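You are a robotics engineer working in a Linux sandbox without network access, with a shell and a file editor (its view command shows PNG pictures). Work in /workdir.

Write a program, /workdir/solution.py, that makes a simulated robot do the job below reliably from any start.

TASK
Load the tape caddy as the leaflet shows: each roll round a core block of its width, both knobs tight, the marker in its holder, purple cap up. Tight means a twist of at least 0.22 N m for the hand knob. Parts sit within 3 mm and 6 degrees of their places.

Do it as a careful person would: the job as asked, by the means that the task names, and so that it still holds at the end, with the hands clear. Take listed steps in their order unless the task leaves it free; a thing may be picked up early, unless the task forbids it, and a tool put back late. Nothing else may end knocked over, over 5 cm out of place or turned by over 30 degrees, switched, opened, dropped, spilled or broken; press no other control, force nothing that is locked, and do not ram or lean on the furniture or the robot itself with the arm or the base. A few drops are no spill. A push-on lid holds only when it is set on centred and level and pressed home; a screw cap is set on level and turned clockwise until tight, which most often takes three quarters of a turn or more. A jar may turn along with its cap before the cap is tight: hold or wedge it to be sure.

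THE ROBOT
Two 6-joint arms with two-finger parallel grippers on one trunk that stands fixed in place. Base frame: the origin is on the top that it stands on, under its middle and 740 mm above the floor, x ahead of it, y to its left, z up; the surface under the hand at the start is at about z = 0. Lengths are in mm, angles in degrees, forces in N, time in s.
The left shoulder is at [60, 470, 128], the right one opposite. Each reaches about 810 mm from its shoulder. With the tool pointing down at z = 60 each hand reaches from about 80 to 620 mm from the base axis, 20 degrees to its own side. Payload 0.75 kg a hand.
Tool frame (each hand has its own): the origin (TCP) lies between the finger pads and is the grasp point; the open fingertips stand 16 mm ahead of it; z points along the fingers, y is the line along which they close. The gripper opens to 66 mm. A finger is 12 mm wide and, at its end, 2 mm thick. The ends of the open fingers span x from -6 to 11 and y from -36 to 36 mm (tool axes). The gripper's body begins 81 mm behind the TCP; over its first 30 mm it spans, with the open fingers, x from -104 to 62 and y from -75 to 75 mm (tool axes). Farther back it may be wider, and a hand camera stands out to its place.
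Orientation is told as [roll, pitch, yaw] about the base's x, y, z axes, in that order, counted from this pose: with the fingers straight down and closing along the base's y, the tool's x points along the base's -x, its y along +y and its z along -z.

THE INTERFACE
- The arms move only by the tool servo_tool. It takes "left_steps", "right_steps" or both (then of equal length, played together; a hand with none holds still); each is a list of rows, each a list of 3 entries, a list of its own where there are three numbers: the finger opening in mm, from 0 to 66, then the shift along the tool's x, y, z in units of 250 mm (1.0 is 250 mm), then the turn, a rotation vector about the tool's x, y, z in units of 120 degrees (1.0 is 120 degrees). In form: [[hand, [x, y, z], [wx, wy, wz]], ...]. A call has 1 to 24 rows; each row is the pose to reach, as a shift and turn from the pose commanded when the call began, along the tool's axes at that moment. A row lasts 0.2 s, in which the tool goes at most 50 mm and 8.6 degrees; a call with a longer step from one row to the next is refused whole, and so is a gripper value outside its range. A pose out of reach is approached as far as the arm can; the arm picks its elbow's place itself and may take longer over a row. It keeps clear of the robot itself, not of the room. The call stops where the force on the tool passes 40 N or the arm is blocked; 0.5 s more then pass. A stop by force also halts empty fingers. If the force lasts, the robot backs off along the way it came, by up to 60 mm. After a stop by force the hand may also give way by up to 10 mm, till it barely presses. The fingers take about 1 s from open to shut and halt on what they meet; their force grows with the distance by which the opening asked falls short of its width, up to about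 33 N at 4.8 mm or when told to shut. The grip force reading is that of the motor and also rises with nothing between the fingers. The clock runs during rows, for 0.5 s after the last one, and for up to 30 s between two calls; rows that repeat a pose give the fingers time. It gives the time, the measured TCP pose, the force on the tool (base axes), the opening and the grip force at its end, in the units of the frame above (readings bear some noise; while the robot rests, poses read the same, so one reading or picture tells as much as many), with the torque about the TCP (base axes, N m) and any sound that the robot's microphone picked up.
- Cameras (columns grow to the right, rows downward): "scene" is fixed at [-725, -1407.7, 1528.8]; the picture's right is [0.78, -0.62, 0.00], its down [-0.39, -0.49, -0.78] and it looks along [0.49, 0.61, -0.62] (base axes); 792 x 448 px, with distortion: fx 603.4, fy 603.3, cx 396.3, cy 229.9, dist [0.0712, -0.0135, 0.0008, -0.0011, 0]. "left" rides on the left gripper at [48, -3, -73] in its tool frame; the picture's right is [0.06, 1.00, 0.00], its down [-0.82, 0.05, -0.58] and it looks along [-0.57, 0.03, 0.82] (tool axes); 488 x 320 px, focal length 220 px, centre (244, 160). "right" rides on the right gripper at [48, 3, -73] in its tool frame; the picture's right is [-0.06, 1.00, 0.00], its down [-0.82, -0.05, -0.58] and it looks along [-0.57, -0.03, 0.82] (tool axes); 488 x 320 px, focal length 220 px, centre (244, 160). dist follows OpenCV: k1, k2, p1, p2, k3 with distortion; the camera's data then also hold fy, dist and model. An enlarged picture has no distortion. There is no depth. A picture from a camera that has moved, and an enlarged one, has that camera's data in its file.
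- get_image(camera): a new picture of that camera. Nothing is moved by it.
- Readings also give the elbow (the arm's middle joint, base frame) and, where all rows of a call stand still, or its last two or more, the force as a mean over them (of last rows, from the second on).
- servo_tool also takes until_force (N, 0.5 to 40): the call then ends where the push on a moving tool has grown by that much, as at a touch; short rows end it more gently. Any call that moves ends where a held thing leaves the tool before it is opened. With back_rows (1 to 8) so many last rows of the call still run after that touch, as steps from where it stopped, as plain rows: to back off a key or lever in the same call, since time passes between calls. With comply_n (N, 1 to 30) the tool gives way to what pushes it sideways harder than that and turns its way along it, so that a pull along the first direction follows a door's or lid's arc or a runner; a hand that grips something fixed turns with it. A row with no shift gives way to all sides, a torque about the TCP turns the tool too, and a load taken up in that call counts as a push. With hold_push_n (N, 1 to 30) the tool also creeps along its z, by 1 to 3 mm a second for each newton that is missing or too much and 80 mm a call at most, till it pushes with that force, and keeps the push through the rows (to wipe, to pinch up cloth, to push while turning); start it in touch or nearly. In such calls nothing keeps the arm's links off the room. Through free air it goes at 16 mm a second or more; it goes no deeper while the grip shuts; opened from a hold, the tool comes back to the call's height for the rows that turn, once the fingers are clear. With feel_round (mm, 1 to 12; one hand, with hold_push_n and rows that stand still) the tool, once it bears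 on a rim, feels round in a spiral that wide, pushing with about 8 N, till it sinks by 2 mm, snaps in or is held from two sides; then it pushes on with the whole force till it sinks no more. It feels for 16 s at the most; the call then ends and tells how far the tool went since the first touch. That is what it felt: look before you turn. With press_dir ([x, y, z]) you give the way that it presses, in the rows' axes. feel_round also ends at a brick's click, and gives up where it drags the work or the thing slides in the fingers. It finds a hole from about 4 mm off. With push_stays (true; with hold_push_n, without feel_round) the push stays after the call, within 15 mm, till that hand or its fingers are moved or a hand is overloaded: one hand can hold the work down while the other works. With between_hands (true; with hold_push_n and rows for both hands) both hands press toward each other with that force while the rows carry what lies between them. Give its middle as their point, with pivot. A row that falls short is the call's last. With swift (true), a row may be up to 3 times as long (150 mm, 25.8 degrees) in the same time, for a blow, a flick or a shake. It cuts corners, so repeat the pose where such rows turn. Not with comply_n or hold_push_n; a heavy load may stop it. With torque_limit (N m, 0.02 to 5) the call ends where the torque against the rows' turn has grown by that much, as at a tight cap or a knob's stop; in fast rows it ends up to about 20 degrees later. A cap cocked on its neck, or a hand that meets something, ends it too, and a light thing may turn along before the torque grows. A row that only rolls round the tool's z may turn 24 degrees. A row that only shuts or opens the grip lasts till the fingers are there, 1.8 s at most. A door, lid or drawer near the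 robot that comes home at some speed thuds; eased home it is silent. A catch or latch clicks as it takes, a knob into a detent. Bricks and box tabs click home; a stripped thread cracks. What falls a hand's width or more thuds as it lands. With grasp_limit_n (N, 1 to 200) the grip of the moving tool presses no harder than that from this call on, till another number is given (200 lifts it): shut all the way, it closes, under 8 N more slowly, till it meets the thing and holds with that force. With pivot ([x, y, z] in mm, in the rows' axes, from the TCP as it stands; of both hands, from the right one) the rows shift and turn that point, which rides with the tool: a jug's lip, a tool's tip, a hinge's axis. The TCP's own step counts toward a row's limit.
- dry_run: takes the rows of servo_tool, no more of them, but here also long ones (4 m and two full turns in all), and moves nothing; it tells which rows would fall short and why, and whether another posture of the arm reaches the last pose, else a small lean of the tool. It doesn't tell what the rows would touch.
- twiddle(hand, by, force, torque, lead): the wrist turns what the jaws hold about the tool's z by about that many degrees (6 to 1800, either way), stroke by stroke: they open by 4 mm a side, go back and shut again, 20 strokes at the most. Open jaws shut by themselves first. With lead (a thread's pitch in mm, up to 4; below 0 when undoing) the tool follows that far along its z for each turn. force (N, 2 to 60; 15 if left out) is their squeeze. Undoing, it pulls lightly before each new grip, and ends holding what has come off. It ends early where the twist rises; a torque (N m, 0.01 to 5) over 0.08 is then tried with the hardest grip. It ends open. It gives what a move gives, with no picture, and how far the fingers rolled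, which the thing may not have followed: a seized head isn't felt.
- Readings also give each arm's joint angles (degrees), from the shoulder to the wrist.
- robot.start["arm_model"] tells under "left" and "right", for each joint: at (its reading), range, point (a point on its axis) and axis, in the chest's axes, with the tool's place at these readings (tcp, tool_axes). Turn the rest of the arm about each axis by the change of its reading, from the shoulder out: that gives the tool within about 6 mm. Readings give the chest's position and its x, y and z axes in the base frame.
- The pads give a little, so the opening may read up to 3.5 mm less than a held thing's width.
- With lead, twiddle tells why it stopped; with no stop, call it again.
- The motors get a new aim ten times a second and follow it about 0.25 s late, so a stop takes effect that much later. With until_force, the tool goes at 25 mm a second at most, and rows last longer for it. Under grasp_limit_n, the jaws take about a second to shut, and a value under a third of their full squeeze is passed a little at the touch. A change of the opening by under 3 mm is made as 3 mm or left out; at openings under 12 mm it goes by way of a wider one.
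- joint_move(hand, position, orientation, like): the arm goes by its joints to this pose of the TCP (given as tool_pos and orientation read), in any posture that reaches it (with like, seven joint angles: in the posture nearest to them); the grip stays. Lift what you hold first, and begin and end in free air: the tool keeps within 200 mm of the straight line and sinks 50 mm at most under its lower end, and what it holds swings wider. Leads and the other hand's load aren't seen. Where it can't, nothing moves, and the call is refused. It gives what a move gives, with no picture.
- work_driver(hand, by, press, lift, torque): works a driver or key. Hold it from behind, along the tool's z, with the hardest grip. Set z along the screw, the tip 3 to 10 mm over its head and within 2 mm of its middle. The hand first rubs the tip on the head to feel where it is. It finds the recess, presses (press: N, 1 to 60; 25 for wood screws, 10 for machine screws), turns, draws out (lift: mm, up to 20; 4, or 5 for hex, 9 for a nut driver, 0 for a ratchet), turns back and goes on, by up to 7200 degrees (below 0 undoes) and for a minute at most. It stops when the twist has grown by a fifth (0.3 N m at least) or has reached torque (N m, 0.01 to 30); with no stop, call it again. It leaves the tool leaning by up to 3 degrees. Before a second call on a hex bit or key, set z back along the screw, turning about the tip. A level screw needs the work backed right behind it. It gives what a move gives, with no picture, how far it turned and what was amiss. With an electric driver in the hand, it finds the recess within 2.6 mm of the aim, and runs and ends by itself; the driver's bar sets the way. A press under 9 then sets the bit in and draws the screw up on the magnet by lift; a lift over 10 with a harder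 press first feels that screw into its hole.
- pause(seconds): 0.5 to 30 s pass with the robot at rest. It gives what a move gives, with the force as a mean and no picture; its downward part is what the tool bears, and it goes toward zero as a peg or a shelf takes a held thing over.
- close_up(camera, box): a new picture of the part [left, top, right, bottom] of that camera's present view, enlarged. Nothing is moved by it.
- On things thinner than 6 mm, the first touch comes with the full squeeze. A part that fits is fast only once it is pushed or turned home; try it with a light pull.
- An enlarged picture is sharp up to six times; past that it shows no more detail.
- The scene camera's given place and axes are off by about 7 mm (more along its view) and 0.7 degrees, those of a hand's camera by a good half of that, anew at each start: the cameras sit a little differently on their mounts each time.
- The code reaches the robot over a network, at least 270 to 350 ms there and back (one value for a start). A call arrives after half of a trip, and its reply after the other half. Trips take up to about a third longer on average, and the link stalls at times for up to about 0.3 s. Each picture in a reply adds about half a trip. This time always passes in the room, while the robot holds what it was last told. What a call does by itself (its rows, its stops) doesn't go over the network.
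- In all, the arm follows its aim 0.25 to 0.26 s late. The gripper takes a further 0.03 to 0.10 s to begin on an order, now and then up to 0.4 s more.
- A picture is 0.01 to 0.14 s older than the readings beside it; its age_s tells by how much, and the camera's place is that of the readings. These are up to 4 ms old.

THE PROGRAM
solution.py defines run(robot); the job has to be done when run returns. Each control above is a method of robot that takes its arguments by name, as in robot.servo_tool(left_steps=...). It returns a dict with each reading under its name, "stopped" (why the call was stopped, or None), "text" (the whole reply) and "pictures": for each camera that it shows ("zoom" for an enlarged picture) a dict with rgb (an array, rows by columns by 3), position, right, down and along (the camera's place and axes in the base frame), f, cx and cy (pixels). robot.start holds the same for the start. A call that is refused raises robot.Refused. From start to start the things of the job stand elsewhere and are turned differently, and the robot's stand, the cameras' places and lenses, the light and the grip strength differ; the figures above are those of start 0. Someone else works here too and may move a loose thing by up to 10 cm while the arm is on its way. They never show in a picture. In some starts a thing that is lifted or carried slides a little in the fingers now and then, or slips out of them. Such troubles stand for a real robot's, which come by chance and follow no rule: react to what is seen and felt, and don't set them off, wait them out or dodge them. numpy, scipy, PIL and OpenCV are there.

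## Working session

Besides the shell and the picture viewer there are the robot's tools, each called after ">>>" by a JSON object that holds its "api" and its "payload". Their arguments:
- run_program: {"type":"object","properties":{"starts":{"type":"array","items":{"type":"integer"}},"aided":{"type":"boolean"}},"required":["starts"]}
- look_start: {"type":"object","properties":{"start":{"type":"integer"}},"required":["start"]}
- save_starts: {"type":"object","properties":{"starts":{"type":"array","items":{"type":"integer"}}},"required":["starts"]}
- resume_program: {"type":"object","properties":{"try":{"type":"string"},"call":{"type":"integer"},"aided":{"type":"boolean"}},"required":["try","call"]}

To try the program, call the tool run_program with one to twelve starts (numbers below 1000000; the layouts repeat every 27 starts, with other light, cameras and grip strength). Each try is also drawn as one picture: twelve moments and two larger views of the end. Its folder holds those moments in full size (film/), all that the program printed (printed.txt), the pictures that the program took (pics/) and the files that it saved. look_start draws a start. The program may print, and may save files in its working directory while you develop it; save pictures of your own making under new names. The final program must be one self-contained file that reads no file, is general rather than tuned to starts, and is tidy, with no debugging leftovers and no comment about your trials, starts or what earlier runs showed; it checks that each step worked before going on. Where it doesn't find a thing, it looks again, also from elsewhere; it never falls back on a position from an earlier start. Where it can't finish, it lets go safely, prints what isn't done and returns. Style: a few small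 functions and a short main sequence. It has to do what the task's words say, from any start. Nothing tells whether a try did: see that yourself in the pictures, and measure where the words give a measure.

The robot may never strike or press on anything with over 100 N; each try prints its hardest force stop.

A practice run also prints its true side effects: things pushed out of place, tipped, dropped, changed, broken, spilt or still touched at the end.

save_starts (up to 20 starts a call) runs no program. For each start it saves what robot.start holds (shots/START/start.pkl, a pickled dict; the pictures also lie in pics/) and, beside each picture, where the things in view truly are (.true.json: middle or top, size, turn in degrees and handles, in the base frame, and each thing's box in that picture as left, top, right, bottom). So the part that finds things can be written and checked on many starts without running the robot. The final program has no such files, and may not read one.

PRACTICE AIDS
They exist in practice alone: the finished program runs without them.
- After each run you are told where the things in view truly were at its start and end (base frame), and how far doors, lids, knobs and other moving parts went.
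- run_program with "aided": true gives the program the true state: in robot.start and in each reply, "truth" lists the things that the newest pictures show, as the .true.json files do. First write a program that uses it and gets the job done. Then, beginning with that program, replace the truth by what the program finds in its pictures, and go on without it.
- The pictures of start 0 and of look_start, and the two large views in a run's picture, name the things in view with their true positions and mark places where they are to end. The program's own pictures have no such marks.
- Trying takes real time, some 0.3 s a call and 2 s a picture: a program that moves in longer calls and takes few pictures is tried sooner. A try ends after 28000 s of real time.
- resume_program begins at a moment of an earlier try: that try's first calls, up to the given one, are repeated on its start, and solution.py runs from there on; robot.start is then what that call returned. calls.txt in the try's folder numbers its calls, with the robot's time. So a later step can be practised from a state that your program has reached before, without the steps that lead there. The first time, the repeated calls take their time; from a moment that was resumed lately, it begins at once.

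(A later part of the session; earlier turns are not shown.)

```bash
cd /workdir && cat src/d_search.py src/e_arm.py src/f_calib.py
```

```text
# ---------------------------------------------------------------- finding things

def likeness(colours, reference):
    """1 for the reference's tint, falling to 0 for other tints, whatever the brightness."""
    tint = [np.asarray(c) / (np.max(c, axis=-1, keepdims=True) + 1) for c in (colours, reference)]
    return np.exp(-((tint[0] - tint[1]) ** 2).sum(-1) / 0.25 ** 2)


def face_points(shape):
    """Points on the top face of a shape."""
    rim = trace(shape.outline, shape.top)[0]
    rim = rim[::max(1, len(rim) // 24)]
    return rim * [0.9, 0.9, 1] if shape in ROLLS else rim * [0.7, 0.7, 1]


def plan_maps(views, grid, colour, cell, others=()):
    """Over a grid of points: edge strength in eight directions, and likeness to a colour."""
    maps, count = np.zeros((9,) + grid.shape[:2], np.float32), np.full(grid.shape[:2], 0.5, np.float32)
    for view in views:
        near = np.abs(grid[..., :2] - view.camera[:2, 3]).max(2) < 1.3 * view.camera[2, 3] + 30
        if min(near.any(0).sum(), near.any(1).sum()) < 4:
            continue
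        box = tuple(slice(index.min(), index.max() + 1) for index in np.nonzero(near))
        coarse = grid[box][::2, ::2]
        seen = view.shows(coarse.reshape(-1, 3), others).reshape(coarse.shape[:2])
        seen = cv2.resize(seen.astype(np.uint8), grid[box].shape[1::-1], interpolation=cv2.INTER_NEAREST) > 0
        plan = cv2.GaussianBlur(view.sample(view.project(grid[box])[0]), (0, 0), 0.8)
        dx, dy = (slope[seen].T for slope in np.gradient(plan, axis=(0, 1)))
        slopes = np.array([((dx * np.cos(a) + dy * np.sin(a)) ** 2).sum(0) for a in np.arange(8) * np.pi / 8])
        slopes /= np.maximum(slopes.max(0), (0.02 * cell * (plan[seen].mean(1) + 40)) ** 2)
        maps[:, box[0], box[1]][:, seen] += np.vstack([slopes - np.roll(slopes, 4, axis=0), likeness(plan[seen], colour)])
        count[box] += seen
    return maps / count


def direction_of(steps):
    """The plan map for edges that run along these steps."""
    return np.round(np.arctan2(steps[:, 0], -steps[:, 1]) / np.pi * 8).astype(int) % 8


def candidates(views, shape, area, level, count):
    """The likeliest poses of a shape within area (x and y from, to), where level(points) is the surface's height."""
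    cell, radius = 4.0 if shape.radius > 100 else 2.0, shape.radius
    pad = int(radius / cell) + 2
    axes = [np.arange(low - pad * cell, high + pad * cell, cell) for low, high in (area[:2], area[2:])]
    grid = np.stack(np.meshgrid(*axes, [0.0], indexing="ij"), -1)[:, :, 0]
    grid[..., 2] = level(grid) + shape.top
    maps, grid = plan_maps(views, grid, shape.colour, cell), grid[pad:-pad, pad:-pad]
    on_top, face = np.flatnonzero(np.abs(shape.points[:, 2] - shape.top) < 1.5), face_points(shape)
    on_top, size = on_top[::max(1, len(on_top) // 70)], grid.shape[:2]
    best, best_yaw = np.full(size, -9.0), np.zeros(size)
    for yaw in np.arange(0, shape.period or 1, 1.5 * cell / radius / DEG) - shape.period / 2:
        T, score = pose(yaw=yaw), np.zeros(size, np.float32)
        directions = direction_of(apply(T, shape.steps[on_top]))
        for layers, points, weight in ((directions, shape.points[on_top], 1.0), ([8] * len(face), face, 0.6)):
            for layer, (i, j) in zip(layers, np.round(apply(T, points)[:, :2] / cell).astype(int) + pad):
                score += maps[layer, i:i + size[0], j:j + size[1]] * np.float32(weight / len(points))
        best_yaw[score > best] = yaw
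        best = np.maximum(best, score)
    found = []
    for _ in range(count):
        at = np.unravel_index(best.argmax(), size)
        found.append(pose(*grid[at][:2], grid[at][2] - shape.top, best_yaw[at]))
        best[np.linalg.norm(grid[..., :2] - grid[at][:2], axis=2) < 20] = -9
    return found


def attitudes(shape):
    """The ways in which a shape may be turned, a few mm apart at its rim."""
    step = max(8.0, 7 / np.hypot(shape.radius, shape.top / 2) / DEG)
    count = int(4 * np.pi / (step * DEG) ** 2)
    return [pose(yaw=137.5 * k, pitch=np.arccos(1 - 2 * k / count) / DEG) @ pose(yaw=spin)
            for k in range(count // 2 + 5 if shape.either_way_up else count) for spin in np.arange(0, shape.period or 1, step)]


def template(shape, T):
    """What shows of a shape at T from above: points, and for each the plan map that tells of it."""
    eye = apply(inv(T), [0, 0, 400])
    points, steps = shape.edges(eye, True)
    steps = steps @ T[:3, :3].T
    seen = np.abs(steps[:, 2]) < np.linalg.norm(steps[:, :2], axis=1)
    for hull in shape.hulls:
        seen &= ~behind(points, eye, hull + [0, 0, 0, 0.7])
    seen = np.flatnonzero(seen)[np.linspace(0, seen.sum() - 1, 45).astype(int)]
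    face = face_points(shape)[::3]
    return apply(T, np.vstack([points[seen], face])), np.r_[direction_of(steps[seen]), [8] * len(face)]


def tumbled_candidates(views, shape, area, others, count):
    """The likeliest poses of a shape that may lie anyhow within area, on the table or on top of other things."""
    cell, storeys = np.array([4.0, 4.0, 8.0]), 18
    pad = int(np.hypot(shape.radius, shape.top / 2) / cell[0]) + 2
    axes = [np.arange(low - pad * cell[0], high + pad * cell[0], cell[0]) for low, high in (area[:2], area[2:])]
    grid = np.stack(np.meshgrid(*axes, np.arange(storeys + pad + 1) * cell[2], indexing="ij"), -1)
    maps = np.stack([plan_maps(views, grid[:, :, k], shape.colour, cell[0], others) for k in range(grid.shape[2])], 1)
    grid, turns = np.moveaxis(grid[pad:-pad, pad:-pad, :storeys], 2, 0), []
    best, best_turn = np.full(grid.shape[:3], -99, np.float32), np.zeros(grid.shape[:3], int)
    for T in attitudes(shape):
        T = T @ pose(z=-shape.top / 2)
        T = raised(T, -apply(T, shape.cloud)[:, 2].min())
        points, layers = template(shape, T)
        score = np.zeros_like(best)
        for layer, (i, j, k) in zip(layers, np.maximum(np.round(points / cell).astype(int) + [pad, pad, 0], 0)):
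            score += maps[layer, k:k + storeys, i:i + best.shape[1], j:j + best.shape[2]]
        best_turn[score > best] = len(turns)
        best = np.maximum(best, score)
        turns.append(T)
    found = []
    for _ in range(count):
        at = np.unravel_index(best.argmax(), best.shape)
        found.append(pose(*grid[at]) @ turns[best_turn[at]])
        note("   cand", grid[at], best[at] / len(points))  #DBG
        best[np.linalg.norm((grid - grid[at]) / cell, axis=3) < 2.1] = -99
    return found


def face_colour(views, part, others):
    """The median colour of the part's top face, or None where no view shows it."""
    points = apply(part.pose, face_points(part.shape))
    colours = [view.sample(view.project(points)[0][None])[0][view.shows(points, others)] for view in views]
    return np.median(np.vstack(colours), axis=0) if sum(map(len, colours)) >= 6 else None


def rating(part, views, others, tumbled=False):
    """Fit a part to the views, sliding it level unless tumbled, and tell how well its edges and colour agree."""
    prior, trust = (spread(6, 6, 8, 8), 0.93) if tumbled else (spread(6, 0.3, 0.05, 10), 1)
    match = trust * fit(part, views, others, prior, (7, 4, 2.5, 1.5, 1))
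    colour = face_colour(views, part, others)
    return 0.0 if colour is None else match * likeness(colour, part.shape.colour) ** 0.25


def best_fit(part, views, others, prior, motions, **options):
    """Fit the part from where it is, or from where one of the motions takes it if that matches clearly better."""
    tries = [Part(part.shape, motion @ part.pose) for motion in [np.eye(4), *motions]]
    matches = [fit(probe, views, others, prior, **options) for probe in tries]
    best = np.argmax(matches) if max(matches) > matches[0] + 0.03 else 0
    part.pose = tries[best].pose
    return matches[best]

# ---------------------------------------------------------------- the arms

OPEN = 66.0
SPAN, HAND_LENGTH = 606.0, 200.0  # from the shoulder to the wrist at full stretch, and on to the TCP
ELBOW_LIMIT = 515.0               # in y; the wall on the left is not far beyond
JOINTS = [0, 1, 3, 4, 5, 6]
OFFSETS, SAG, MOUNT = slice(0, 6), slice(6, 8), slice(8, 14)
ERROR_SPREAD = np.r_[np.full(6, 2 * DEG), 0.5 * DEG, 0.5 * DEG, spread(3, 3, 0.4, 0.4)]


class Link:
    """The robot's controls, with the latest readings kept."""

    def __init__(self, robot):
        self.robot, self.state = robot, robot.start

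    def call(self, control, **arguments):
        try:
            reply = getattr(self.robot, control)(**arguments)
        except self.robot.Refused as refusal:
            raise Trouble(f"{control} was refused: {refusal}") from refusal
        if "left_tool_pos" in reply:
            self.state = reply
        return reply


class Arm:
    def __init__(self, link, name):
        self.link, self.name = link, name
        self.side = 1 if name == "left" else -1
        self.model = link.robot.start["arm_model"][name]
        self.chest = np.array(link.robot.start["chest position"])
        self.shoulder = self.chest + self.model["point"][1]
        self.errors = np.zeros(14)  # joint offsets, sag of shoulder and elbow, camera mount
        self.doubt = 6.0            # how far the fingers may be from where the camera expects them
        self.asked_gap = OPEN
        self.held, self.grip = None, None  # the part in the hand and its pose in the tool frame
        self.passing = False               # it is held only to be put down again

    def read(self, key):
        return self.link.state[f"{self.name}_{key}"]

    def joints(self):
        return np.array(self.read("joint angles"))[JOINTS]

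    def gap(self):
        return self.read("finger_gap")

    def read_tool(self):
        return pose(*self.read("tool_pos"), *self.read("orientation")[::-1]) @ DOWN

    def chain(self, joints):
        """A point on each joint's axis, the axes and the tool's pose at these joint angles."""
        T, points, axes = pose(*self.chest), [], []
        for j, angle in zip(JOINTS, joints):
            point, axis = np.array(self.model["point"][j]), np.array(self.model["axis"][j])
            points.append(apply(T, point))
            axes.append(T[:3, :3] @ axis)
            T = T @ turn_about(point, axis, (angle - self.model["at"][j]) * DEG)
        tool = pose(*self.model["tcp"])
        tool[:3, :3] = np.array(self.model["tool_axes"]).T
        return np.array(points), np.array(axes), T @ tool

    def error_angles(self, points, axes):
        """How each joint's true angle depends on the offsets and the sag."""
        table = np.eye(6, 8)
        for k, j in enumerate((1, 2)):
            table[j, 6 + k] = np.cross(points[4] - points[j], [0, 0, -1]) @ axes[j] / 500
        return table

    def bend(self, joints):
        """The motion that takes a pose as read to the true one."""
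        points, axes, _ = self.chain(joints)
        T = np.eye(4)
        for point, axis, angle in zip(points, axes, self.error_angles(points, axes) @ self.errors[:8]):
            T = T @ turn_about(point, axis, angle)
        return T

    def tool(self):
        return self.bend(self.joints()) @ self.read_tool()

    def bearing(self, T):
        return np.arctan2(*(T[:3, 3] - self.shoulder)[1::-1]) / DEG

    def to_wrist(self, T):
        return apply(T, [0, 0, -HAND_LENGTH]) - self.shoulder

    def drawn_in(self, T):
        """T, moved level toward the shoulder if it would stretch the arm."""
        line = self.to_wrist(T)
        excess = max(0, 1 - np.sqrt(max(0, (SPAN - 4) ** 2 - line[2] ** 2)) / np.hypot(*line[:2]))
        return nudged(T, np.r_[-excess * line[:2], 0, 0, 0, 0])

    def at_ease(self, T):
        """With the tool at T, is the wrist bent downward and the elbow off the wall?"""
        line = self.to_wrist(T)
        across = np.cross([0, 0, 1], line) / np.hypot(*line[:2])
        elbow = Rotation.from_rotvec(-across * np.arccos(min(np.linalg.norm(line) / SPAN, 1))).apply(line)
        elbow *= SPAN / 2 / np.linalg.norm(line)
        return np.cross(across, line - elbow) @ T[:3, 2] > 0.1 * SPAN and self.shoulder[1] + elbow[1] < ELBOW_LIMIT

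    def look(self):
        return View(self, self.link.call("get_image", camera=self.name)["pictures"][self.name])

    def rates(self, joints):
        """The tool's twist for a turn of each joint by one radian."""
        points, axes, tool = self.chain(joints)
        return np.vstack([np.cross(axes, tool[:3, 3] - points).T, axes.T])

    def rows(self, poses):
        """The rows that lead through these true poses."""
        joints, read, rows = self.joints(), self.read_tool(), []
        remainder, scale = inv(self.chain(joints)[2]) @ read, spread(1, 1, 0.3, 0.3)
        for T in poses:
            miss = twist_to(self.bend(joints) @ self.chain(joints)[2] @ remainder, self.drawn_in(T)) / scale
            rates = self.rates(joints) / scale[:, None]
            joints = joints + np.linalg.solve(rates.T @ rates + 200 * np.eye(6), rates.T @ miss) / DEG
            aim = self.drawn_in(inv(self.bend(joints)) @ T)
            twist = twist_to(np.eye(4), inv(read) @ aim) / spread(250, 250, 120, 120)
            rows.append([self.asked_gap, *twist.round(6).reshape(2, 3).tolist()])
        return {f"{self.name}_steps": rows}

    def command(self, control, **arguments):
        reply = self.link.call(control, **arguments)
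        if self.held:
            self.held.pose = self.tool() @ self.grip
        if reply["stopped"]: note("stopped", self.name, reply["stopped"][:110].replace("the force on the tool changed by as much as was asked; the commanded pose now lies","TOUCH"), self.tool()[:3, 3], self.read("ft_force"))  #DBG
        return reply

    def follow(self, poses, **options):
        """Gives why the arm was stopped on its way through the poses, or None."""
        return self.command("servo_tool", **self.rows(poses), **options)["stopped"]

    def jaws(self, gap):
        self.asked_gap = float(np.clip(gap, 0, OPEN))
        self.follow([self.tool()] * 2)

    def roll(self, angle, rows, **options):
        """Turn the hand about its own axis, clockwise as it looks; True if the torque limit ended the turn."""
        steps = [[self.asked_gap, [0, 0, 0], [0, 0, angle * (k + 1) / rows / 120]] for k in range(rows)]
        return "torque" in (self.command("servo_tool", **{f"{self.name}_steps": steps}, **options)["stopped"] or "")

    def path(self, start, goal, step=40.0, turn=7.6):
        """Poses on the straight way to goal; the wrist turns the way round that its joint allows."""
        first, last = (wrapped(yaw_of(T @ DOWN) + 40 * self.side) for T in (start, goal))
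        rest = twist_to(start, nudged(goal, np.r_[0, 0, 0, 0, 0, (first - last) * DEG]))
        angle = np.hypot(last - first, np.linalg.norm(rest[3:]) / DEG)
        count = int(max(np.linalg.norm(rest[:3]) / step, angle / turn)) + 1
        return [nudged(nudged(start, t * rest), np.r_[0, 0, 0, 0, 0, t * (last - first) * DEG])
                for t in np.arange(1, count + 1) / count]

    def glide(self, poses):
        if stopped := self.follow(poses):
            raise Trouble(f"the {self.name} arm was stopped: {stopped}")

    def move(self, goal, step=40.0):
        while len(poses := self.path(self.tool(), goal, step)) > 23:
            self.glide(poses[:20])
            if np.linalg.norm(twist_to(self.tool(), poses[19]) / spread(60, 60, 20, 20)) > 1:
                raise Trouble(f"the {self.name} arm fell short")
        self.glide(poses + poses[-1:])

    def rise(self, height):
        self.move(raised(self.tool(), height), step=15)

    def feel(self, goal, within=1.5):
        """Go slowly down to goal, but not on past a second touch; gives how far above it the hand then is."""
        touches = 0
        for _ in range(4):
            start = self.tool()
            step = max(4.0, np.linalg.norm(twist_to(start, goal)[:3]) / 22)
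            stopped = self.follow(self.path(start, goal, step), until_force=11 + 4 * touches)
            touches += bool(stopped) or self.read("ft_force")[2] > 7
            short = self.tool()[2, 3] - goal[2, 3]
            note("feel", twist_to(self.tool(), goal) / spread(1, 1, 1, 1), self.read("ft_force"))  #DBG
            if touches == 2 or short < within + 3 * touches:
                break
        if self.read("ft_force")[2] > 7:
            self.rise(5)
        return short

    def settle(self, goal, within=0.7, tries=8):
        """Come to goal with every joint moving as it will on the way down, so that friction is taken up."""
        rates = self.rates(self.joints())
        sinking = np.linalg.lstsq(rates, [0, 0, -1, 0, 0, 0], rcond=None)[0] / DEG
        back = -rates @ (np.where(sinking < -0.02, -1, 1) * [0.6, 2.2, 1.8, 1.0, 1.3, 1.0] * DEG)
        back[2] = max(back[2], 18)
        for attempt in range(tries):
            error = twist_to(self.tool(), goal if attempt else raised(goal, 14))
            if attempt > 1: note("  settle", error / spread(1, 1, 1, 1))  #DBG
            if attempt > 1 and (np.abs(error) < spread(within, 2.5, 0.6, 0.5 * within + 0.1)).all():
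                break
            aim = nudged(self.tool(), error * (1 if attempt < 3 else 0.7))
            way = self.path(self.tool(), nudged(aim, back * 0.7))
            self.glide(way + [nudged(aim, back * k) for k in (1, 1, 0.7, 0.4, 0.2, 0, 0)])

    def reaches(self, goal):
        if np.linalg.norm(self.to_wrist(goal)) > SPAN - 20:
            return False
        rows = self.rows(self.path(self.tool(), goal, 100, 20))
        return "fall short" not in self.link.call("dry_run", **rows)["text"]

# ---------------------------------------------------------------- calibration

CADDY_AREA = (270, 510, -120, 120)


def camera_rates(view, origin):
    """The camera's twist about origin for a change in each of its arm's errors."""
    points, axes, _ = view.arm.chain(view.joints)
    joints = np.vstack([np.cross(axes, origin - points).T, axes.T]) @ view.arm.error_angles(points, axes)
    tool = view.tool[:3, :3]
    mount = np.block([[tool, np.cross(tool.T, origin - view.camera[:3, 3]).T], [np.zeros((3, 3)), tool]])
    return np.hstack([joints, mount])


def adjust(arms, views, parts, evidence):
    """One least-squares step for the arms' errors and the places of parts that stand level."""
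    first = {arm: 14 * k for k, arm in enumerate(arms)}
    first.update({part: 14 * len(arms) + 3 * k for k, part in enumerate(parts)})
    stiffness = np.r_[np.tile(ERROR_SPREAD, len(arms)), np.tile([100, 100, 0.2], len(parts))] ** -2.0
    H = np.diag(stiffness)
    g = -stiffness * np.concatenate([arm.errors for arm in arms] + [np.zeros(3 * len(parts))])
    level = np.eye(6)[:, [0, 1, 5]]
    for view in views:
        for part in parts:
            h, pull = evidence(view, part)
            rates = np.hstack([-camera_rates(view, part.pose[:3, 3]), level])
            at = np.r_[first[view.arm] + np.arange(14), first[part] + np.arange(3)]
            H[np.ix_(at, at)] += rates.T @ h @ rates
            g[at] += rates.T @ pull
    step = np.linalg.solve(H, g)
    for arm in arms:
        arm.errors = arm.errors + step[first[arm]:][:14]
    for part in parts:
        part.pose = nudged(part.pose, level @ step[first[part]:][:3])
    for view in views:
        view.update()


def refine(arms, views, parts, reaches):
    """Adjust the arms' errors and the parts' places to the edges in all views."""
    for reach in reaches:
        adjust(arms, views, parts, lambda view, part: softened(view, part, *edge_evidence(view, part, parts, reach)[:2]))


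def caddy_as_seen(view):
    """The caddy's pose in the camera's frame, from this picture alone, or None."""
    tries = [Part(CADDY, T) for T in candidates([view], CADDY, CADDY_AREA, lambda grid: 0, 4)]
    matches = [fit(part, [view], [], spread(30, 20, 5, 8), (25, 18, 12, 8, 5, 3, 2, 1.5, 1)) for part in tries]
    return inv(view.camera) @ tries[np.argmax(matches)].pose if max(matches) > 0.7 else None


def calibrate(arms, views):
    """Find the caddy and the arms' errors together; None if too few views show it."""
    sights = {view: T for view in views if (T := caddy_as_seen(view)) is not None}
    if min(sum(view.arm is arm for view in sights) for arm in arms) < 3:
        return None
    seen = [view.camera @ T for view, T in sights.items()]
    caddy = Part(CADDY, pose(*np.median([T[:2, 3] for T in seen], axis=0), 0, np.median([yaw_of(T) for T in seen])))

    def evidence(view, part):
        miss, sigma = twist_to(part.pose, view.camera @ sights[view]), spread(1.5, 1.5, 0.7, 0.4)
        h = np.diag(sigma ** -2.0) / (1 + ((miss / sigma) ** 2).sum() / 20)
        return h, h @ miss

    for _ in range(8):
        adjust(arms, list(sights), [caddy], evidence)
    for view in views:
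        view.update()
    refine(arms, views, [caddy], (6, 4, 2.5, 1.5, 1, 1))
    for arm in arms:
        arm.doubt = 2.0
    return caddy
```

```bash
cd /workdir && cat src/g_scene.py
```

```text
# ---------------------------------------------------------------- the scene

# Poses to look from: x, distance to the arm's own side, z, yaw toward the middle, pitch.
CADDY_LOOKS = np.array([(250, 90, 250, 0, 0), (330, 150, 240, 70, 0), (390, 100, 210, 90, 0), (390, 70, 200, 125, 0),
                        (380, 160, 220, 90, -20), (350, 50, 200, 45, 0), (270, 10, 190, -10, 0), (240, 40, 210, 20, 15)])
TABLE_LOOKS = np.array([(200, 130, 250, -10, 0), (215, 275, 260, 0, 12), (320, 290, 280, 0, 0), (430, 330, 230, 0, 0),
                        (340, 310, 260, -85, 0), (310, 400, 260, 100, 0), (330, 300, 260, 165, 0)])
ELSEWHERE = (15, 10, 12, 20, 0)
REST = (280, 350, 260, 45, 0)
TABLE = (60, 620, -580, 580)
LOOSE = [THICK] * 3 + [THIN] * 2 + list(ROLLS) + [YOKE, KNOB, KNOB, MARKER]
HAND = (((-15, -75, -111), (15, 75, -81)), ((25, -22, -111), (62, 22, -62)),
        ((-104, -22, -135), (-60, 22, -95)), ((-35, -35, -230), (35, 35, -111)))
HAND_CORNERS = np.array([corner for box in HAND for corner in product(*zip(*box))])


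def posture(arm, x, y, z, yaw, pitch):
    return pose(x, arm.side * y, z, -arm.side * yaw, pitch) @ DOWN


def hand_hulls(gap):
    boxes = [np.vstack([np.c_[-np.eye(3), low], np.c_[np.eye(3), np.negative(high)]]) for low, high in HAND]
    return finger_hulls(gap, 0) + boxes


def overlap(a, b):
    """Does the core of part b lie within part a?"""
    core, hull = apply(inv(a.pose) @ b.pose, face_points(b.shape) * [1, 1, 0.5]), a.shape.hulls[0]
    solid = np.linalg.norm(core[:, :2], axis=1) > 40 if a.shape in ROLLS else True
    return (solid & ((core @ hull[:, :3].T + hull[:, 3]).max(1) < -3)).any()


class Scene:
    """Both arms and all that they have seen."""

    def __init__(self, robot):
        link = Link(robot)
        self.arms = self.left, self.right = Arm(link, "left"), Arm(link, "right")
        self.caddy, self.parts, self.loaded = None, [], []

    def partner(self, arm):
        return self.left if arm is self.right else self.right

    def others(self, part):
        return [other for other in self.parts if other is not part]

    def level(self, points):
        """The height of what a part would stand on."""
        height = np.zeros(points.shape[:-1])
        for part in self.parts:
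            if part.shape in (TRAY, CADDY):
                over = (np.abs(apply(inv(part.pose), points)[..., :2]) < part.shape.outline[0]).all(-1)
                height[over] = TRAY_FLOOR if part.shape is TRAY else PLATE_TOP
        return height

    def lowest(self, points):
        """How far the lowest of the points is over the table, a tray's floor or the caddy's plate."""
        return (points[:, 2] - self.level(points)).min()

    def clearance(self, arm, tools, gap, ignored=None):
        """The least distance of the hand, and of what it holds, from everything else at these poses."""
        cloud = np.vstack([apply(part.pose, part.shape.cloud) for part in self.parts if part not in (arm.held, ignored)])
        bodies = [(np.eye(4), hull) for hull in hand_hulls(gap)]
        bodies += [(arm.grip, hull) for hull in arm.held.shape.hulls] if arm.held else []
        return min((apply(inv(tool @ frame), cloud) @ hull[:, :3].T + hull[:, 3]).max(1).min()
                   for tool in tools for frame, hull in bodies)

    def travel(self, arm, goal):
        """Rise as far as needed, cross over and come down to goal."""
        start = arm.tool()
        for height in np.arange(min(start[2, 3], goal[2, 3], 320), 330, 8):
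            ends = [raised(T, max(0, height - T[2, 3])) for T in (start, goal)]
            if not self.parts or self.clearance(arm, ends[:1] + arm.path(*ends, 20), arm.asked_gap) > 18:
                break
        for waypoint in (*ends, goal):
            if np.linalg.norm(twist_to(arm.tool(), waypoint) / spread(12, 10, 3, 3)) > 1:
                arm.move(waypoint)

    def rest(self, arm):
        """Take the arm back to its own side."""
        if arm.side * arm.tool()[1, 3] < REST[1] - 80:
            self.travel(arm, posture(arm, *REST))

    def tour(self, arm, looks):
        self.rest(self.partner(arm))
        arm.asked_gap = OPEN
        self.travel(arm, posture(arm, *looks[0]))
        views = [arm.look()]
        for look in looks[1:]:
            arm.move(posture(arm, *look))
            views.append(arm.look())
        return views

    def look_again(self, looks):
        """New pictures by both arms, from other poses than at first."""
        return self.tour(self.right, looks + ELSEWHERE) + self.tour(self.left, looks + ELSEWHERE)

    def look_at(self, arm, T, turn):
        """A picture of the place T from above, with the hand turned by so much from the arm's bearing."""
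        self.rest(self.partner(arm))
        lean = np.clip((340 - np.linalg.norm(T[:2, 3] - arm.shoulder[:2])) / 4, 0, 35)  # keeps the elbow off the wall
        self.travel(arm, pose(*T[:2, 3], 0, arm.bearing(T), lean) @ pose(yaw=turn) @ pose(-60, 0, 220) @ DOWN)
        return arm.look()

    def find(self, shapes, views, area, others, guesses=()):
        """Those of the shapes that the views show, standing within area or near a guess, clear of the other parts."""
        tries = [Part(shape, T) for shape in dict.fromkeys(shapes)
                 for T in [*guesses, *candidates(views, shape, area, self.level, shapes.count(shape) + 3)]]
        ratings = {part: rating(part, views, others, tilt_of(part.pose) > 0.5) for part in tries}
        found, solid = [], [other for other in others if other.shape not in (TRAY, CADDY)]
        for part in sorted(tries, key=ratings.get, reverse=True):
            wanted = sum(other.shape is part.shape for other in found) < shapes.count(part.shape)
            if wanted and ratings[part] > 0.45 and not any(overlap(part, b) or overlap(b, part) for b in solid + found):
                found.append(part)
                note("found", part.shape.name, apply(part.pose, [0, 0, part.shape.top / 2]), tilt_of(part.pose), ratings[part], face_colour(views, part, others))  #DBG
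        return found

    def missing(self):
        shapes = [part.shape for part in self.parts]
        return [shape for shape in dict.fromkeys(LOOSE) for _ in range(LOOSE.count(shape) - shapes.count(shape))]

    def survey(self):
        """Calibrate on the caddy, then find the trays and every loose part."""
        tours = {arm: self.tour(arm, np.vstack([CADDY_LOOKS, TABLE_LOOKS])) for arm in (self.right, self.left)}
        near = [view for tour in tours.values() for view in tour[:len(CADDY_LOOKS)]]
        self.caddy = calibrate(self.arms, near) or calibrate(self.arms, near + self.look_again(CADDY_LOOKS))
        if not self.caddy:
            raise Trouble("the caddy was not found")
        self.parts, views = [self.caddy], tours[self.right] + tours[self.left]
        for view in views:
            view.update()
        for arm, tour in tours.items():
            area = (230, 530, 300 * arm.side - 120, 300 * arm.side + 120)
            self.parts.append(Part(TRAY, candidates(tour, TRAY, area, lambda grid: 0, 1)[0]))
            rating(self.parts[-1], tour, self.parts)
        self.parts += self.find(LOOSE, views, TABLE, self.parts)
        refine(self.arms, views, [part for part in self.parts if part.shape not in (TRAY, MARKER)], (3, 2, 1.5, 1))
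        for arm in self.arms: note(arm.name, arm.errors[:8] / DEG, arm.errors[8:11], arm.errors[11:] / DEG)  #DBG
        note("caddy", self.caddy.pose[:3, 3], yaw_of(self.caddy.pose))  #DBG
        if self.missing():
            self.parts += self.find(self.missing(), self.look_again(TABLE_LOOKS), TABLE, self.parts)
        if self.missing():
            raise Trouble("not found: " + ", ".join(shape.name for shape in self.missing()))

    def locate(self, part, views, area):
        """Put the part where the views show it within area, standing or not; False if they don't."""
        others = self.others(part)
        for view in views:
            view.overlook(others)
        guesses = [part.pose @ pose(yaw=yaw) for yaw in range(0, part.shape.period or 1, 15)]
        found = self.find([part.shape], views, area, others, guesses + tumbled_candidates(views, part.shape, area, others, 12))
        snap(self, f"locate {self.parts.index(part)} {len(views)}")  #DBG
        for view in views * len(found): show(view, found, f"locate{views.index(view)}")  #DBG
        if found:
            part.pose = found[0].pose
        return bool(found)

    def search(self, arm, part):
        """Look for a part round its last place, then all over the table."""
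        arm.asked_gap = OPEN
        views = [self.look_at(arm, part.pose, turn) for turn in (-120, -40, 40, 120)]
        if not (self.locate(part, views, np.repeat(part.pose[:2, 3], 2) + [-130, 130, -130, 130])
                or self.locate(part, self.look_again(np.vstack([CADDY_LOOKS[:3], TABLE_LOOKS])), TABLE)):
            raise Trouble(f"the {part.shape.name} was not found anywhere")

    def confirm(self, arm, part, needed):
        """Look at a standing part again and tell whether it is still there; if not, search for it."""
        probe, view = Part(part.shape, part.pose), arm.look()
        match = rating(probe, [view], self.others(part))
        show(view, [probe], "confirm")  #DBG
        note("confirm", part.shape.name, match, twist_to(part.pose, probe.pose) / spread(1, 1, 1, 1))  #DBG
        if match > needed:
            part.pose = probe.pose
        else:
            self.search(arm, part)
        return match > needed

    def move_caddy(self, where):
        motion = pose(*where[:2, 3], 0, yaw_of(where)) @ inv(self.caddy.pose)
        for part in [self.caddy] + self.loaded:
            part.pose = motion @ part.pose

    def fit_caddy(self, views, prior, motions):
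        """Fit the caddy, with its yoke once that is on; gives its pose as seen and how well that matches."""
        yoke = [part for part in self.loaded if part.shape is YOKE]
        probe = Part(YOKED_CADDY if yoke else CADDY, self.caddy.pose)
        match = best_fit(probe, views, [part for part in self.others(self.caddy) if part not in yoke], prior, motions)
        show(views[0], [probe] + [part for part in self.others(self.caddy) if part not in yoke], "caddy", 1)  #DBG
        return probe.pose, match

    def caddy_in(self, view):
        """The caddy's pose as this view shows it, or None if it isn't there."""
        for radius in (5, 2.5):
            shifts = [pose(*shift) for shift in circle(radius)[::8]]
            seen, match = self.fit_caddy([view], spread(2, 1, 0.3, 1), shifts)
            note("caddy_in", match, twist_to(self.caddy.pose, seen) / spread(1, 1, 1, 1))  #DBG
            if match < 0.62:
                return None
            self.move_caddy(seen)
        return seen

    def search_caddy(self, arm):
        """Find the caddy anew with an empty hand."""
        views, fits = self.tour(arm, CADDY_LOOKS[[0, 1, 5, 6]] + ELSEWHERE), []
        for start in [self.caddy.pose, *candidates(views, CADDY, CADDY_AREA, lambda grid: 0, 3)]:
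            self.move_caddy(start)
            fits.append(self.fit_caddy(views, spread(8, 0.1, 0.02, 5), [pose(*shift) for shift in circle(8)[::8]]))
        note("search_caddy", np.array([f[1] for f in fits]))  #DBG
        self.move_caddy(max(fits, key=lambda entry: entry[1])[0])
```

```bash
cd /workdir && cat src/h_handle.py src/i_job.py
```

```text
# ---------------------------------------------------------------- handling

# How each kind of part is held: width between the fingers, depth of the fingertips, lean of the hand.
GRASPS = {THICK: (34, 20, 20), THIN: (34, 15, 20), YOKE: (32, 10, 15), KNOB: (32, 14, 0), MARKER: (19, 24, 15),
          **{shape: (shape.radius - 38, 17, 26 if shape is GREEN else 20) for shape in ROLLS}}
GRIP_PLAY = np.array([4, 3, 4, 1.5 * DEG, 5 * DEG, 3 * DEG])
RESTS = (pose(), pose(pitch=90), pose(roll=90), pose(pitch=180))  # each is a quarter turn from the one before
PER_REST = 3000  # what each further quarter turn counts against a hold
SPOTS = ((205, 0), (195, 50), (195, -50), (175, 0), (190, 100), (190, -100))


def spins(shape):
    return [pose(yaw=yaw) for yaw in np.arange(22.5 if shape is KNOB else 0, 360, shape.period or 15)]


def holds(shape, arm, passing):
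    """Poses of the tool in a part's frame: those for loading it, or any at all. A roll is taken by its wall."""
    width, bite, lean = GRASPS[shape]
    along = {YOKE: -38, KNOB: 0}.get(shape, PAD_X)
    aside = -arm.side * (shape.radius - width / 2) if shape in ROLLS else 0
    pads, leans = [pose(along, aside, shape.top - bite / 2)], [lean]
    if passing:
        leans = range(-170, 190, 10) if shape is KNOB else range(-60, 70, 10)
        pads += [pose(along, (width - bite) / 2, shape.top / 2, roll=-90)] if shape.period == 180 else []
    return [spin @ pad @ pose(pitch=-lean) @ DOWN @ pose(z=bite / 2 - 16) for spin, pad, lean in product(spins(shape), pads, leans)]


def width_in(shape, hold):
    return shape.top if abs(hold[2, 1]) > 0.7 else GRASPS[shape][0]


def resting(shape, hold, margin):
    """The first of the RESTS that leaves the hand clear of the table: its number and the tool's pose for it."""
    for number, turn in enumerate(RESTS):
        lying = max((turn @ spin for spin in spins(shape)), key=lambda T: -(T @ hold)[2, 2])
        tool = raised(lying, -apply(lying, shape.cloud)[:, 2].min() if number else 0) @ hold
        if apply(tool, HAND_CORNERS)[:, 2].min() > margin:
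            break
    return number, tool


def weighed(scene, arm, part, hold, passing):
    """What speaks against a hold, and the hold drawn back till the fingertips clear the table."""
    tool, gap = part.pose @ hold, width_in(part.shape, hold) + 20
    if tool[2, 2] > -0.45 or np.linalg.norm(arm.to_wrist(tool @ pose(z=-40))) > SPAN - 20:
        return np.inf, hold
    tips = apply(tool, [(PAD_X + x, y, 16) for x, y in rectangle(6, gap / 2)])
    back = max(0, 1.5 - scene.lowest(tips)) / -tool[2, 2]
    hold, tool = hold @ pose(z=-back), tool @ pose(z=-back)
    way = (tool, tool @ pose(z=-85), raised(tool, 100 if passing else 190))
    if back > 7 or scene.lowest(apply(tool, HAND_CORNERS)) < 8 or not all(map(arm.at_ease, way)):
        return np.inf, hold
    room = scene.clearance(arm, [tool, tool @ pose(z=-30)], gap, part)
    number, put_down = resting(part.shape, hold, 10)
    tilts = tilt_of(tool @ DOWN) ** 2 + tilt_of(put_down @ DOWN) ** 2
    twist = abs(wrapped(yaw_of(tool @ DOWN) - arm.bearing(tool)))
    return (PER_REST * number + tilts / 10 + twist + 10 * back - 25 * min(room, 8) if room > 1 else np.inf), hold


def best_hold(scene, arms, part, passing):
    """The arm and the hold that are best for the part as it lies, or None twice."""
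    options = [(*weighed(scene, arm, part, hold, passing), arm) for arm in arms for hold in holds(part.shape, arm, passing)]
    for _, hold, arm in sorted((option for option in options if option[0] < np.inf), key=lambda option: option[0])[:20]:
        scene.rest(scene.partner(arm))
        if arm.reaches(part.pose @ hold) and arm.reaches(part.pose @ hold @ pose(z=-40)):
            return arm, hold
    return None, None


def turns_further(scene, part, number):
    """Could a part that lies in the rest of this number be taken so as to put it down in a better one?"""
    return any(weighed(scene, arm, part, hold, True)[0] < PER_REST * (number - 0.5)
               for arm in scene.arms for hold in holds(part.shape, arm, True))


def gripping(arm):
    return abs(arm.gap() + 1 - width_in(arm.held.shape, inv(arm.grip))) < 5


def regard(scene, arm):
    """Measure how the part lies in the hand; gives the picture."""
    view, part = arm.look(), arm.held
    slips = [pose(*(way * axis)) for way in (-3, 3) for axis in np.eye(3)] + [pose(pitch=-7), pose(pitch=7)]
    motions = [view.tool @ slip @ inv(view.tool) for slip in slips]
    for _ in range(4):
        match = best_fit(part, [view], scene.others(part), GRIP_PLAY, motions, axes=view.tool[:3, :3])
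        if match > 0.78:
            break
    note("regard", part.shape.name, match, twist_to(arm.grip, inv(view.tool) @ part.pose) / spread(1, 1, 1, 1), arm.gap())  #DBG
    show(view, [part], "regard")  #DBG
    if match < 0.62 or not gripping(arm):
        raise Trouble(f"the {part.shape.name} does not lie in the hand as it should")
    arm.grip = inv(view.tool) @ part.pose
    return view


def approach(scene, arms, part, passing):
    """Bring an open hand over the part, watching that it stays put; gives the arm and its hold, or None twice."""
    for needed in (0.55, 0.45, 0.4, 0.4):
        arm, hold = best_hold(scene, arms, part, passing)
        if arm is None:
            return None, None
        note("pick", arm.name, part.shape.name, (part.pose @ hold)[:3, 3], yaw_of(part.pose @ hold @ DOWN), tilt_of(part.pose @ hold @ DOWN), resting(part.shape, hold, 10)[0])  #DBG
        arm.asked_gap = OPEN
        scene.travel(arm, part.pose @ hold @ pose(z=-85))
        if scene.confirm(arm, part, needed):
            arm.asked_gap = min(width_in(part.shape, hold) + 20, OPEN)
            arm.move(part.pose @ hold @ pose(z=-36), step=20)
            if scene.confirm(arm, part, needed):
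                return arm, hold
    raise Trouble(f"the {part.shape.name} could not be made out")


def pick(scene, arms, part, passing):
    """Take the part up with one of the arms; False if none has a hold on it."""
    arm, hold = approach(scene, arms, part, passing)
    if arm is None:
        return False
    tool = part.pose @ hold
    if arm.feel(tool @ pose(z=-9), within=4) > 9 or arm.feel(tool) > 6:
        raise Trouble(f"the fingers met something on their way to the {part.shape.name}")
    arm.jaws(0)
    note("gap", arm.gap(), arm.read("grip_force"))  #DBG
    arm.held, arm.grip, arm.passing = part, inv(arm.tool()) @ part.pose, passing
    if not gripping(arm):
        raise Trouble(f"the fingers missed the {part.shape.name}")
    arm.rise(105 if part.shape is MARKER else 45)
    regard(scene, arm)
    return True


def tool_for(arm, place, heading):
    """The tool's pose that brings the held part to place, with the hand turned about to heading."""
    turn, period = wrapped(heading - yaw_of(place @ inv(arm.grip) @ DOWN)), arm.held.shape.period
    return place @ pose(yaw=turn - wrapped(turn, period) if period else turn) @ inv(arm.grip)


def release(arm, by):
    arm.held = None
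    arm.jaws(arm.gap() + by)
    arm.move(raised(arm.tool(), 30), step=10)


def set_down(scene, arm):
    """Put the held part, as upright as the hold allows, on a free spot of the table that both arms reach."""
    part = arm.held
    scene.rest(scene.partner(arm))
    number, tool = resting(part.shape, inv(arm.grip), 0)
    headings = np.array([0, 50, -50, 100, -100, 150]) - 90 * arm.side - yaw_of(tool @ DOWN)
    goals = filter(arm.at_ease, (pose(x, y, 0, heading) @ tool for heading in headings for x, y in SPOTS))
    for goal in sorted(goals, key=lambda goal: -min(scene.clearance(arm, [goal], OPEN), 25)):
        if not arm.reaches(goal) or number and not turns_further(scene, Part(part.shape, goal @ arm.grip), number):
            continue
        note("set_down", arm.name, goal[:3, 3], yaw_of(goal @ DOWN), tilt_of(goal @ DOWN), tilt_of(goal @ arm.grip))  #DBG
        scene.travel(arm, raised(goal, 60))
        arm.move(raised(goal, 25), step=15)
        if arm.feel(raised(goal, -3), within=4.5) < 12:
            part.pose = nudged(goal, twist_to(goal, arm.tool()) * [1, 1, 0, 0, 0, 1]) @ arm.grip
            release(arm, 16)
            return
    raise Trouble(f"there is no free spot for the {part.shape.name}")


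def fetch(scene, arm, part):
    """Get the part into this arm's hand, by way of the table if the arm can't take it as it lies."""
    for _ in range(5):
        for hand in scene.arms:
            if hand.held and hand.passing:
                set_down(scene, hand)
        if arm.held or pick(scene, [arm], part, False):
            return
        if not pick(scene, scene.arms, part, True):
            break
    raise Trouble(f"no hold was found on the {part.shape.name}")


def line_up(scene, arm, spot, heading, entry):
    """Bring the held part to rest at the height entry over its spot on the caddy; gives the tool's pose on that spot."""
    part = arm.held
    hover = raised(spot, entry + 22 if part.shape is MARKER else max(entry + 22, STUD_TOP + 20 - spot[2, 3]))
    aside = pose(70 if part.shape in ROLLS else -35)  # from there the camera sees the stud
    scene.rest(scene.partner(arm))
    scene.travel(arm, tool_for(arm, scene.caddy.pose @ aside @ hover, heading))
    caddy = scene.caddy_in(regard(scene, arm))
    if caddy is None:
        scene.search_caddy(scene.partner(arm))
        raise Trouble("the caddy was not where it had been")
    arm.move(tool_for(arm, caddy @ hover, heading), step=25)
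    snap(scene, "before settle")  #DBG
    for _ in range(3):
        arm.settle(tool_for(arm, caddy @ raised(spot, entry), heading))
        regard(scene, arm)
        note("off", twist_to(part.pose, caddy @ raised(spot, entry))[:3])  #DBG
        if np.linalg.norm(twist_to(part.pose, caddy @ raised(spot, entry))[:2]) < 1.3:
            break
    snap(scene, "settled")  #DBG
    return tool_for(arm, caddy @ spot, heading)


def seated(scene, arm, part, spot):
    """Look at a part that has been let go, if need be from several sides, and tell whether it sits on its spot."""
    views = [arm.look()]
    for turn in (0, 50, None):
        caddy = scene.caddy_in(views[-1])
        place = (scene.caddy.pose if caddy is None else caddy) @ spot
        part.pose = place
        match = fit(part, views, scene.parts, spread(2, 5, 2, 5))
        miss = twist_to(place, part.pose)
        show(views[-1], [part, scene.caddy], "placed")  #DBG
        note("placed", part.shape.name, match, miss / spread(1, 1, 1, 1))  #DBG
        if match > 0.6 and (np.abs(miss) < spread(4, 6, 4, 5)).all():
            return True
        if turn is not None:
            views.append(scene.look_at(arm, place, turn))
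    return False


def insert(scene, arm, part, spot):
    """Lower a part onto its rod or studs, round its block or into its holder."""
    fetch(scene, arm, part)
    if part.shape is MARKER:
        heading, mouth = arm.bearing(scene.caddy.pose @ spot), HOLDER_TOP
    else:
        heading = yaw_of(scene.caddy.pose) - 90 * arm.side
        mouth = spot[2, 3] + part.shape.top if part.shape in ROLLS else STUD_TOP
    goal = line_up(scene, arm, spot, heading, mouth + 7 - spot[2, 3])
    palm_room = goal[2, 3] + 81 / -goal[2, 2] - STUD_TOP
    early = max(-3, 4 - palm_room) if part.shape in (THICK, THIN) else -3
    if arm.feel(raised(goal, early), within=4.5) > 14:
        arm.look()  #DBG
        raise Trouble(f"the {part.shape.name} did not go down")
    snap(scene, "lowered")  #DBG
    release(arm, 11)
    arm.move(raised(arm.tool(), max(STUD_TOP + 40 - arm.tool()[2, 3], 20)), step=25)
    if not seated(scene, arm, part, spot):
        raise Trouble(f"the {part.shape.name} does not sit in its place")


# ---------------------------------------------------------------- the knobs

TWIST = 0.3       # N m
KNOB_HOLD = 24.5  # height of the hand over the knob's foot


def start_thread(scene, arm, knob, spot):
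    """Set the held knob on its stud and give it a first turn under a light push."""
    heading = arm.bearing(scene.caddy.pose @ spot) + 145
    spot = pose(*spot[:2, 3], STUD_TOP, heading + 22.5 - yaw_of(scene.caddy.pose))
    arm.move(raised(line_up(scene, arm, spot, heading, 6), -8), step=3)
    height, track = knob.pose[2, 3], []
    for _ in range(3):
        arm.roll(101, 10, torque_limit=TWIST)
        track.append(knob.pose[:3, 3])
    wander = np.linalg.norm((track - np.mean(track, axis=0))[:, :2], axis=1).max()
    note("thread", height - knob.pose[2, 3], wander, np.ravel(track - (scene.caddy.pose @ spot)[:3, 3]))  #DBG
    if height - knob.pose[2, 3] < 0.35 or wander > 1.4:
        arm.roll(-((heading + 22 - yaw_of(arm.tool() @ DOWN)) % 360), 16)
        raise Trouble("the knob's thread did not take")


def regrip(arm, knob):
    """Let go of the knob, wind the wrist back by whole lobes, look at the knob and take it again."""
    arm.held = None
    arm.jaws(58)
    back = 45 * round((135 - wrapped(yaw_of(arm.tool() @ DOWN) - arm.bearing(knob.pose))) / 45)
    arm.rise(20)
    arm.roll(-back, abs(back) // 22 + 1)
    arm.move(raised(arm.tool(), -20), step=5)
    heading, view = yaw_of(arm.tool() @ DOWN), arm.look()
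    knob.pose = pose(*knob.pose[:3, 3], heading + 22.5)
    turns = [knob.pose @ pose(yaw=yaw) @ inv(knob.pose) for yaw in (-15, 15)]
    match = best_fit(knob, [view], [], spread(1.5, 3, 0.1, 8), turns)
    show(view, [knob], "knob")  #DBG
    note("knob", match, knob.pose[:3, 3], (inv(view.tool) @ knob.pose)[:3, 3])  #DBG
    if match < 0.6:
        raise Trouble("the knob is not on its stud")
    hold = pose(*knob.pose[:2, 3], knob.pose[2, 3] + KNOB_HOLD, heading + wrapped(yaw_of(knob.pose) + 22.5 - heading, 45)) @ DOWN
    if (np.abs(twist_to(arm.tool(), hold)) > spread(2.5, 3.5, 3, 10)).any():
        arm.settle(hold, within=1.3)
    arm.jaws(0)


def fasten(scene, arm, knob, spot):
    """Screw a knob down until it stands on the yoke and twice withstands the twist."""
    if arm.held or np.linalg.norm((inv(scene.caddy.pose @ spot) @ knob.pose)[:3, 3] / [5, 5, 12]) > 1:
        fetch(scene, arm, knob)
        start_thread(scene, arm, knob, spot)
    else:
        over = pose(*knob.pose[:3, 3], arm.bearing(knob.pose) + 135) @ DOWN
        arm.asked_gap = OPEN
        scene.travel(arm, raised(over, 60))
        arm.settle(raised(over, KNOB_HOLD), within=2)
    for _ in range(14):
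        regrip(arm, knob)
        snap(scene, "regripped")  #DBG
        tight = arm.roll(225, 24, torque_limit=TWIST) and arm.roll(24, 12, torque_limit=TWIST)
        if tight and knob.pose[2, 3] < YOKE_TOP + 3.5:
            note("tight", knob.pose[2, 3], [t["centre"] for t in arm.link.robot.log[-1][2].get("truth", []) if "knob" in t["name"]])  #DBG
            release(arm, 24)
            return
    raise Trouble("the knob did not get tight")


# ---------------------------------------------------------------- the job

LEFT_ROD, RIGHT_ROD = (ROD_X, ROD_Y), (ROD_X, -ROD_Y)
# The leaflet's steps: the part, its place on the caddy and its height over the plate.
LEAFLET = ((THICK, LEFT_ROD, 0), (THIN, RIGHT_ROD, 0), (BLUE, LEFT_ROD, 0), (GREEN, RIGHT_ROD, 0),
           (THICK, LEFT_ROD, 50), (THICK, RIGHT_ROD, 25), (RED, LEFT_ROD, 50), (ORANGE, RIGHT_ROD, 25),
           (THIN, RIGHT_ROD, 75), (YELLOW, RIGHT_ROD, 75), (YOKE, (ROD_X, 0), SHOULDER_TOP - PLATE_TOP),
           (KNOB, LEFT_ROD, YOKE_TOP - PLATE_TOP), (KNOB, RIGHT_ROD, YOKE_TOP - PLATE_TOP), (MARKER, (HOLDER_X, 0), 0))
# Where the aim is put at each attempt, from the measured place.
AIMS = ((0, 0), (0, 0), (1.3, 0), (-1.3, 0), (0, 1.3), (0, -1.3))


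def recover(scene, part):
    """Get the hand clear after a mishap, and find the part again unless it is still well held."""
    arm = min(scene.arms, key=lambda arm: (not arm.held, np.linalg.norm(twist_to(arm.tool(), part.pose)[:3])))
    if arm.held and gripping(arm):
        arm.rise(30)
        try:
            regard(scene, arm)
            return
        except Trouble:
            set_down(scene, arm)
    else:
        release(arm, 12)
    scene.search(arm, part)


def load(scene, shape, point, height):
    """Carry out one step of the leaflet, trying again where something goes wrong."""
    arm = scene.left if point[1] > 0 else scene.right
    loose = [part for part in scene.parts if part.shape is shape and part not in scene.loaded]
    part = min(loose, key=lambda part: arm.side * part.pose[0, 3])
    for aim in AIMS:
        try:
            (fasten if shape is KNOB else insert)(scene, arm, part, pose(*np.add(point, aim), PLATE_TOP + height, 90))
            scene.loaded.append(part)
            return
        except Trouble as trouble:
            print(f"Trying again: {trouble}")
            note("TROUBLE", trouble)  #DBG
            snap(scene, "trouble")  #DBG
            recover(scene, part)
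    raise Trouble(f"the {shape.name} could not be put in its place")


def withdraw(scene):
    """Put down what is still held and take both hands clear."""
    for arm in sorted(scene.arms, key=lambda arm: not arm.held):
        try:
            if arm.held:
                set_down(scene, arm)
            scene.rest(arm)
        except Trouble as trouble:
            print(f"The {arm.name} hand is not clear: {trouble}")


def run(robot):
    scene = Scene(robot)
    try:
        scene.survey()
        for step in LEAFLET:
            snap(scene, f"step {len(scene.loaded)}")  #DBG
            load(scene, *step)
        print("The caddy is loaded.")
    except Trouble as trouble:
        left = ", ".join(shape.name for shape, _, _ in LEAFLET[len(scene.loaded):])
        print(f"Not finished: {trouble}. Not in place: {left}.")
        note("GAVE UP", trouble)  #DBG
    withdraw(scene)
```

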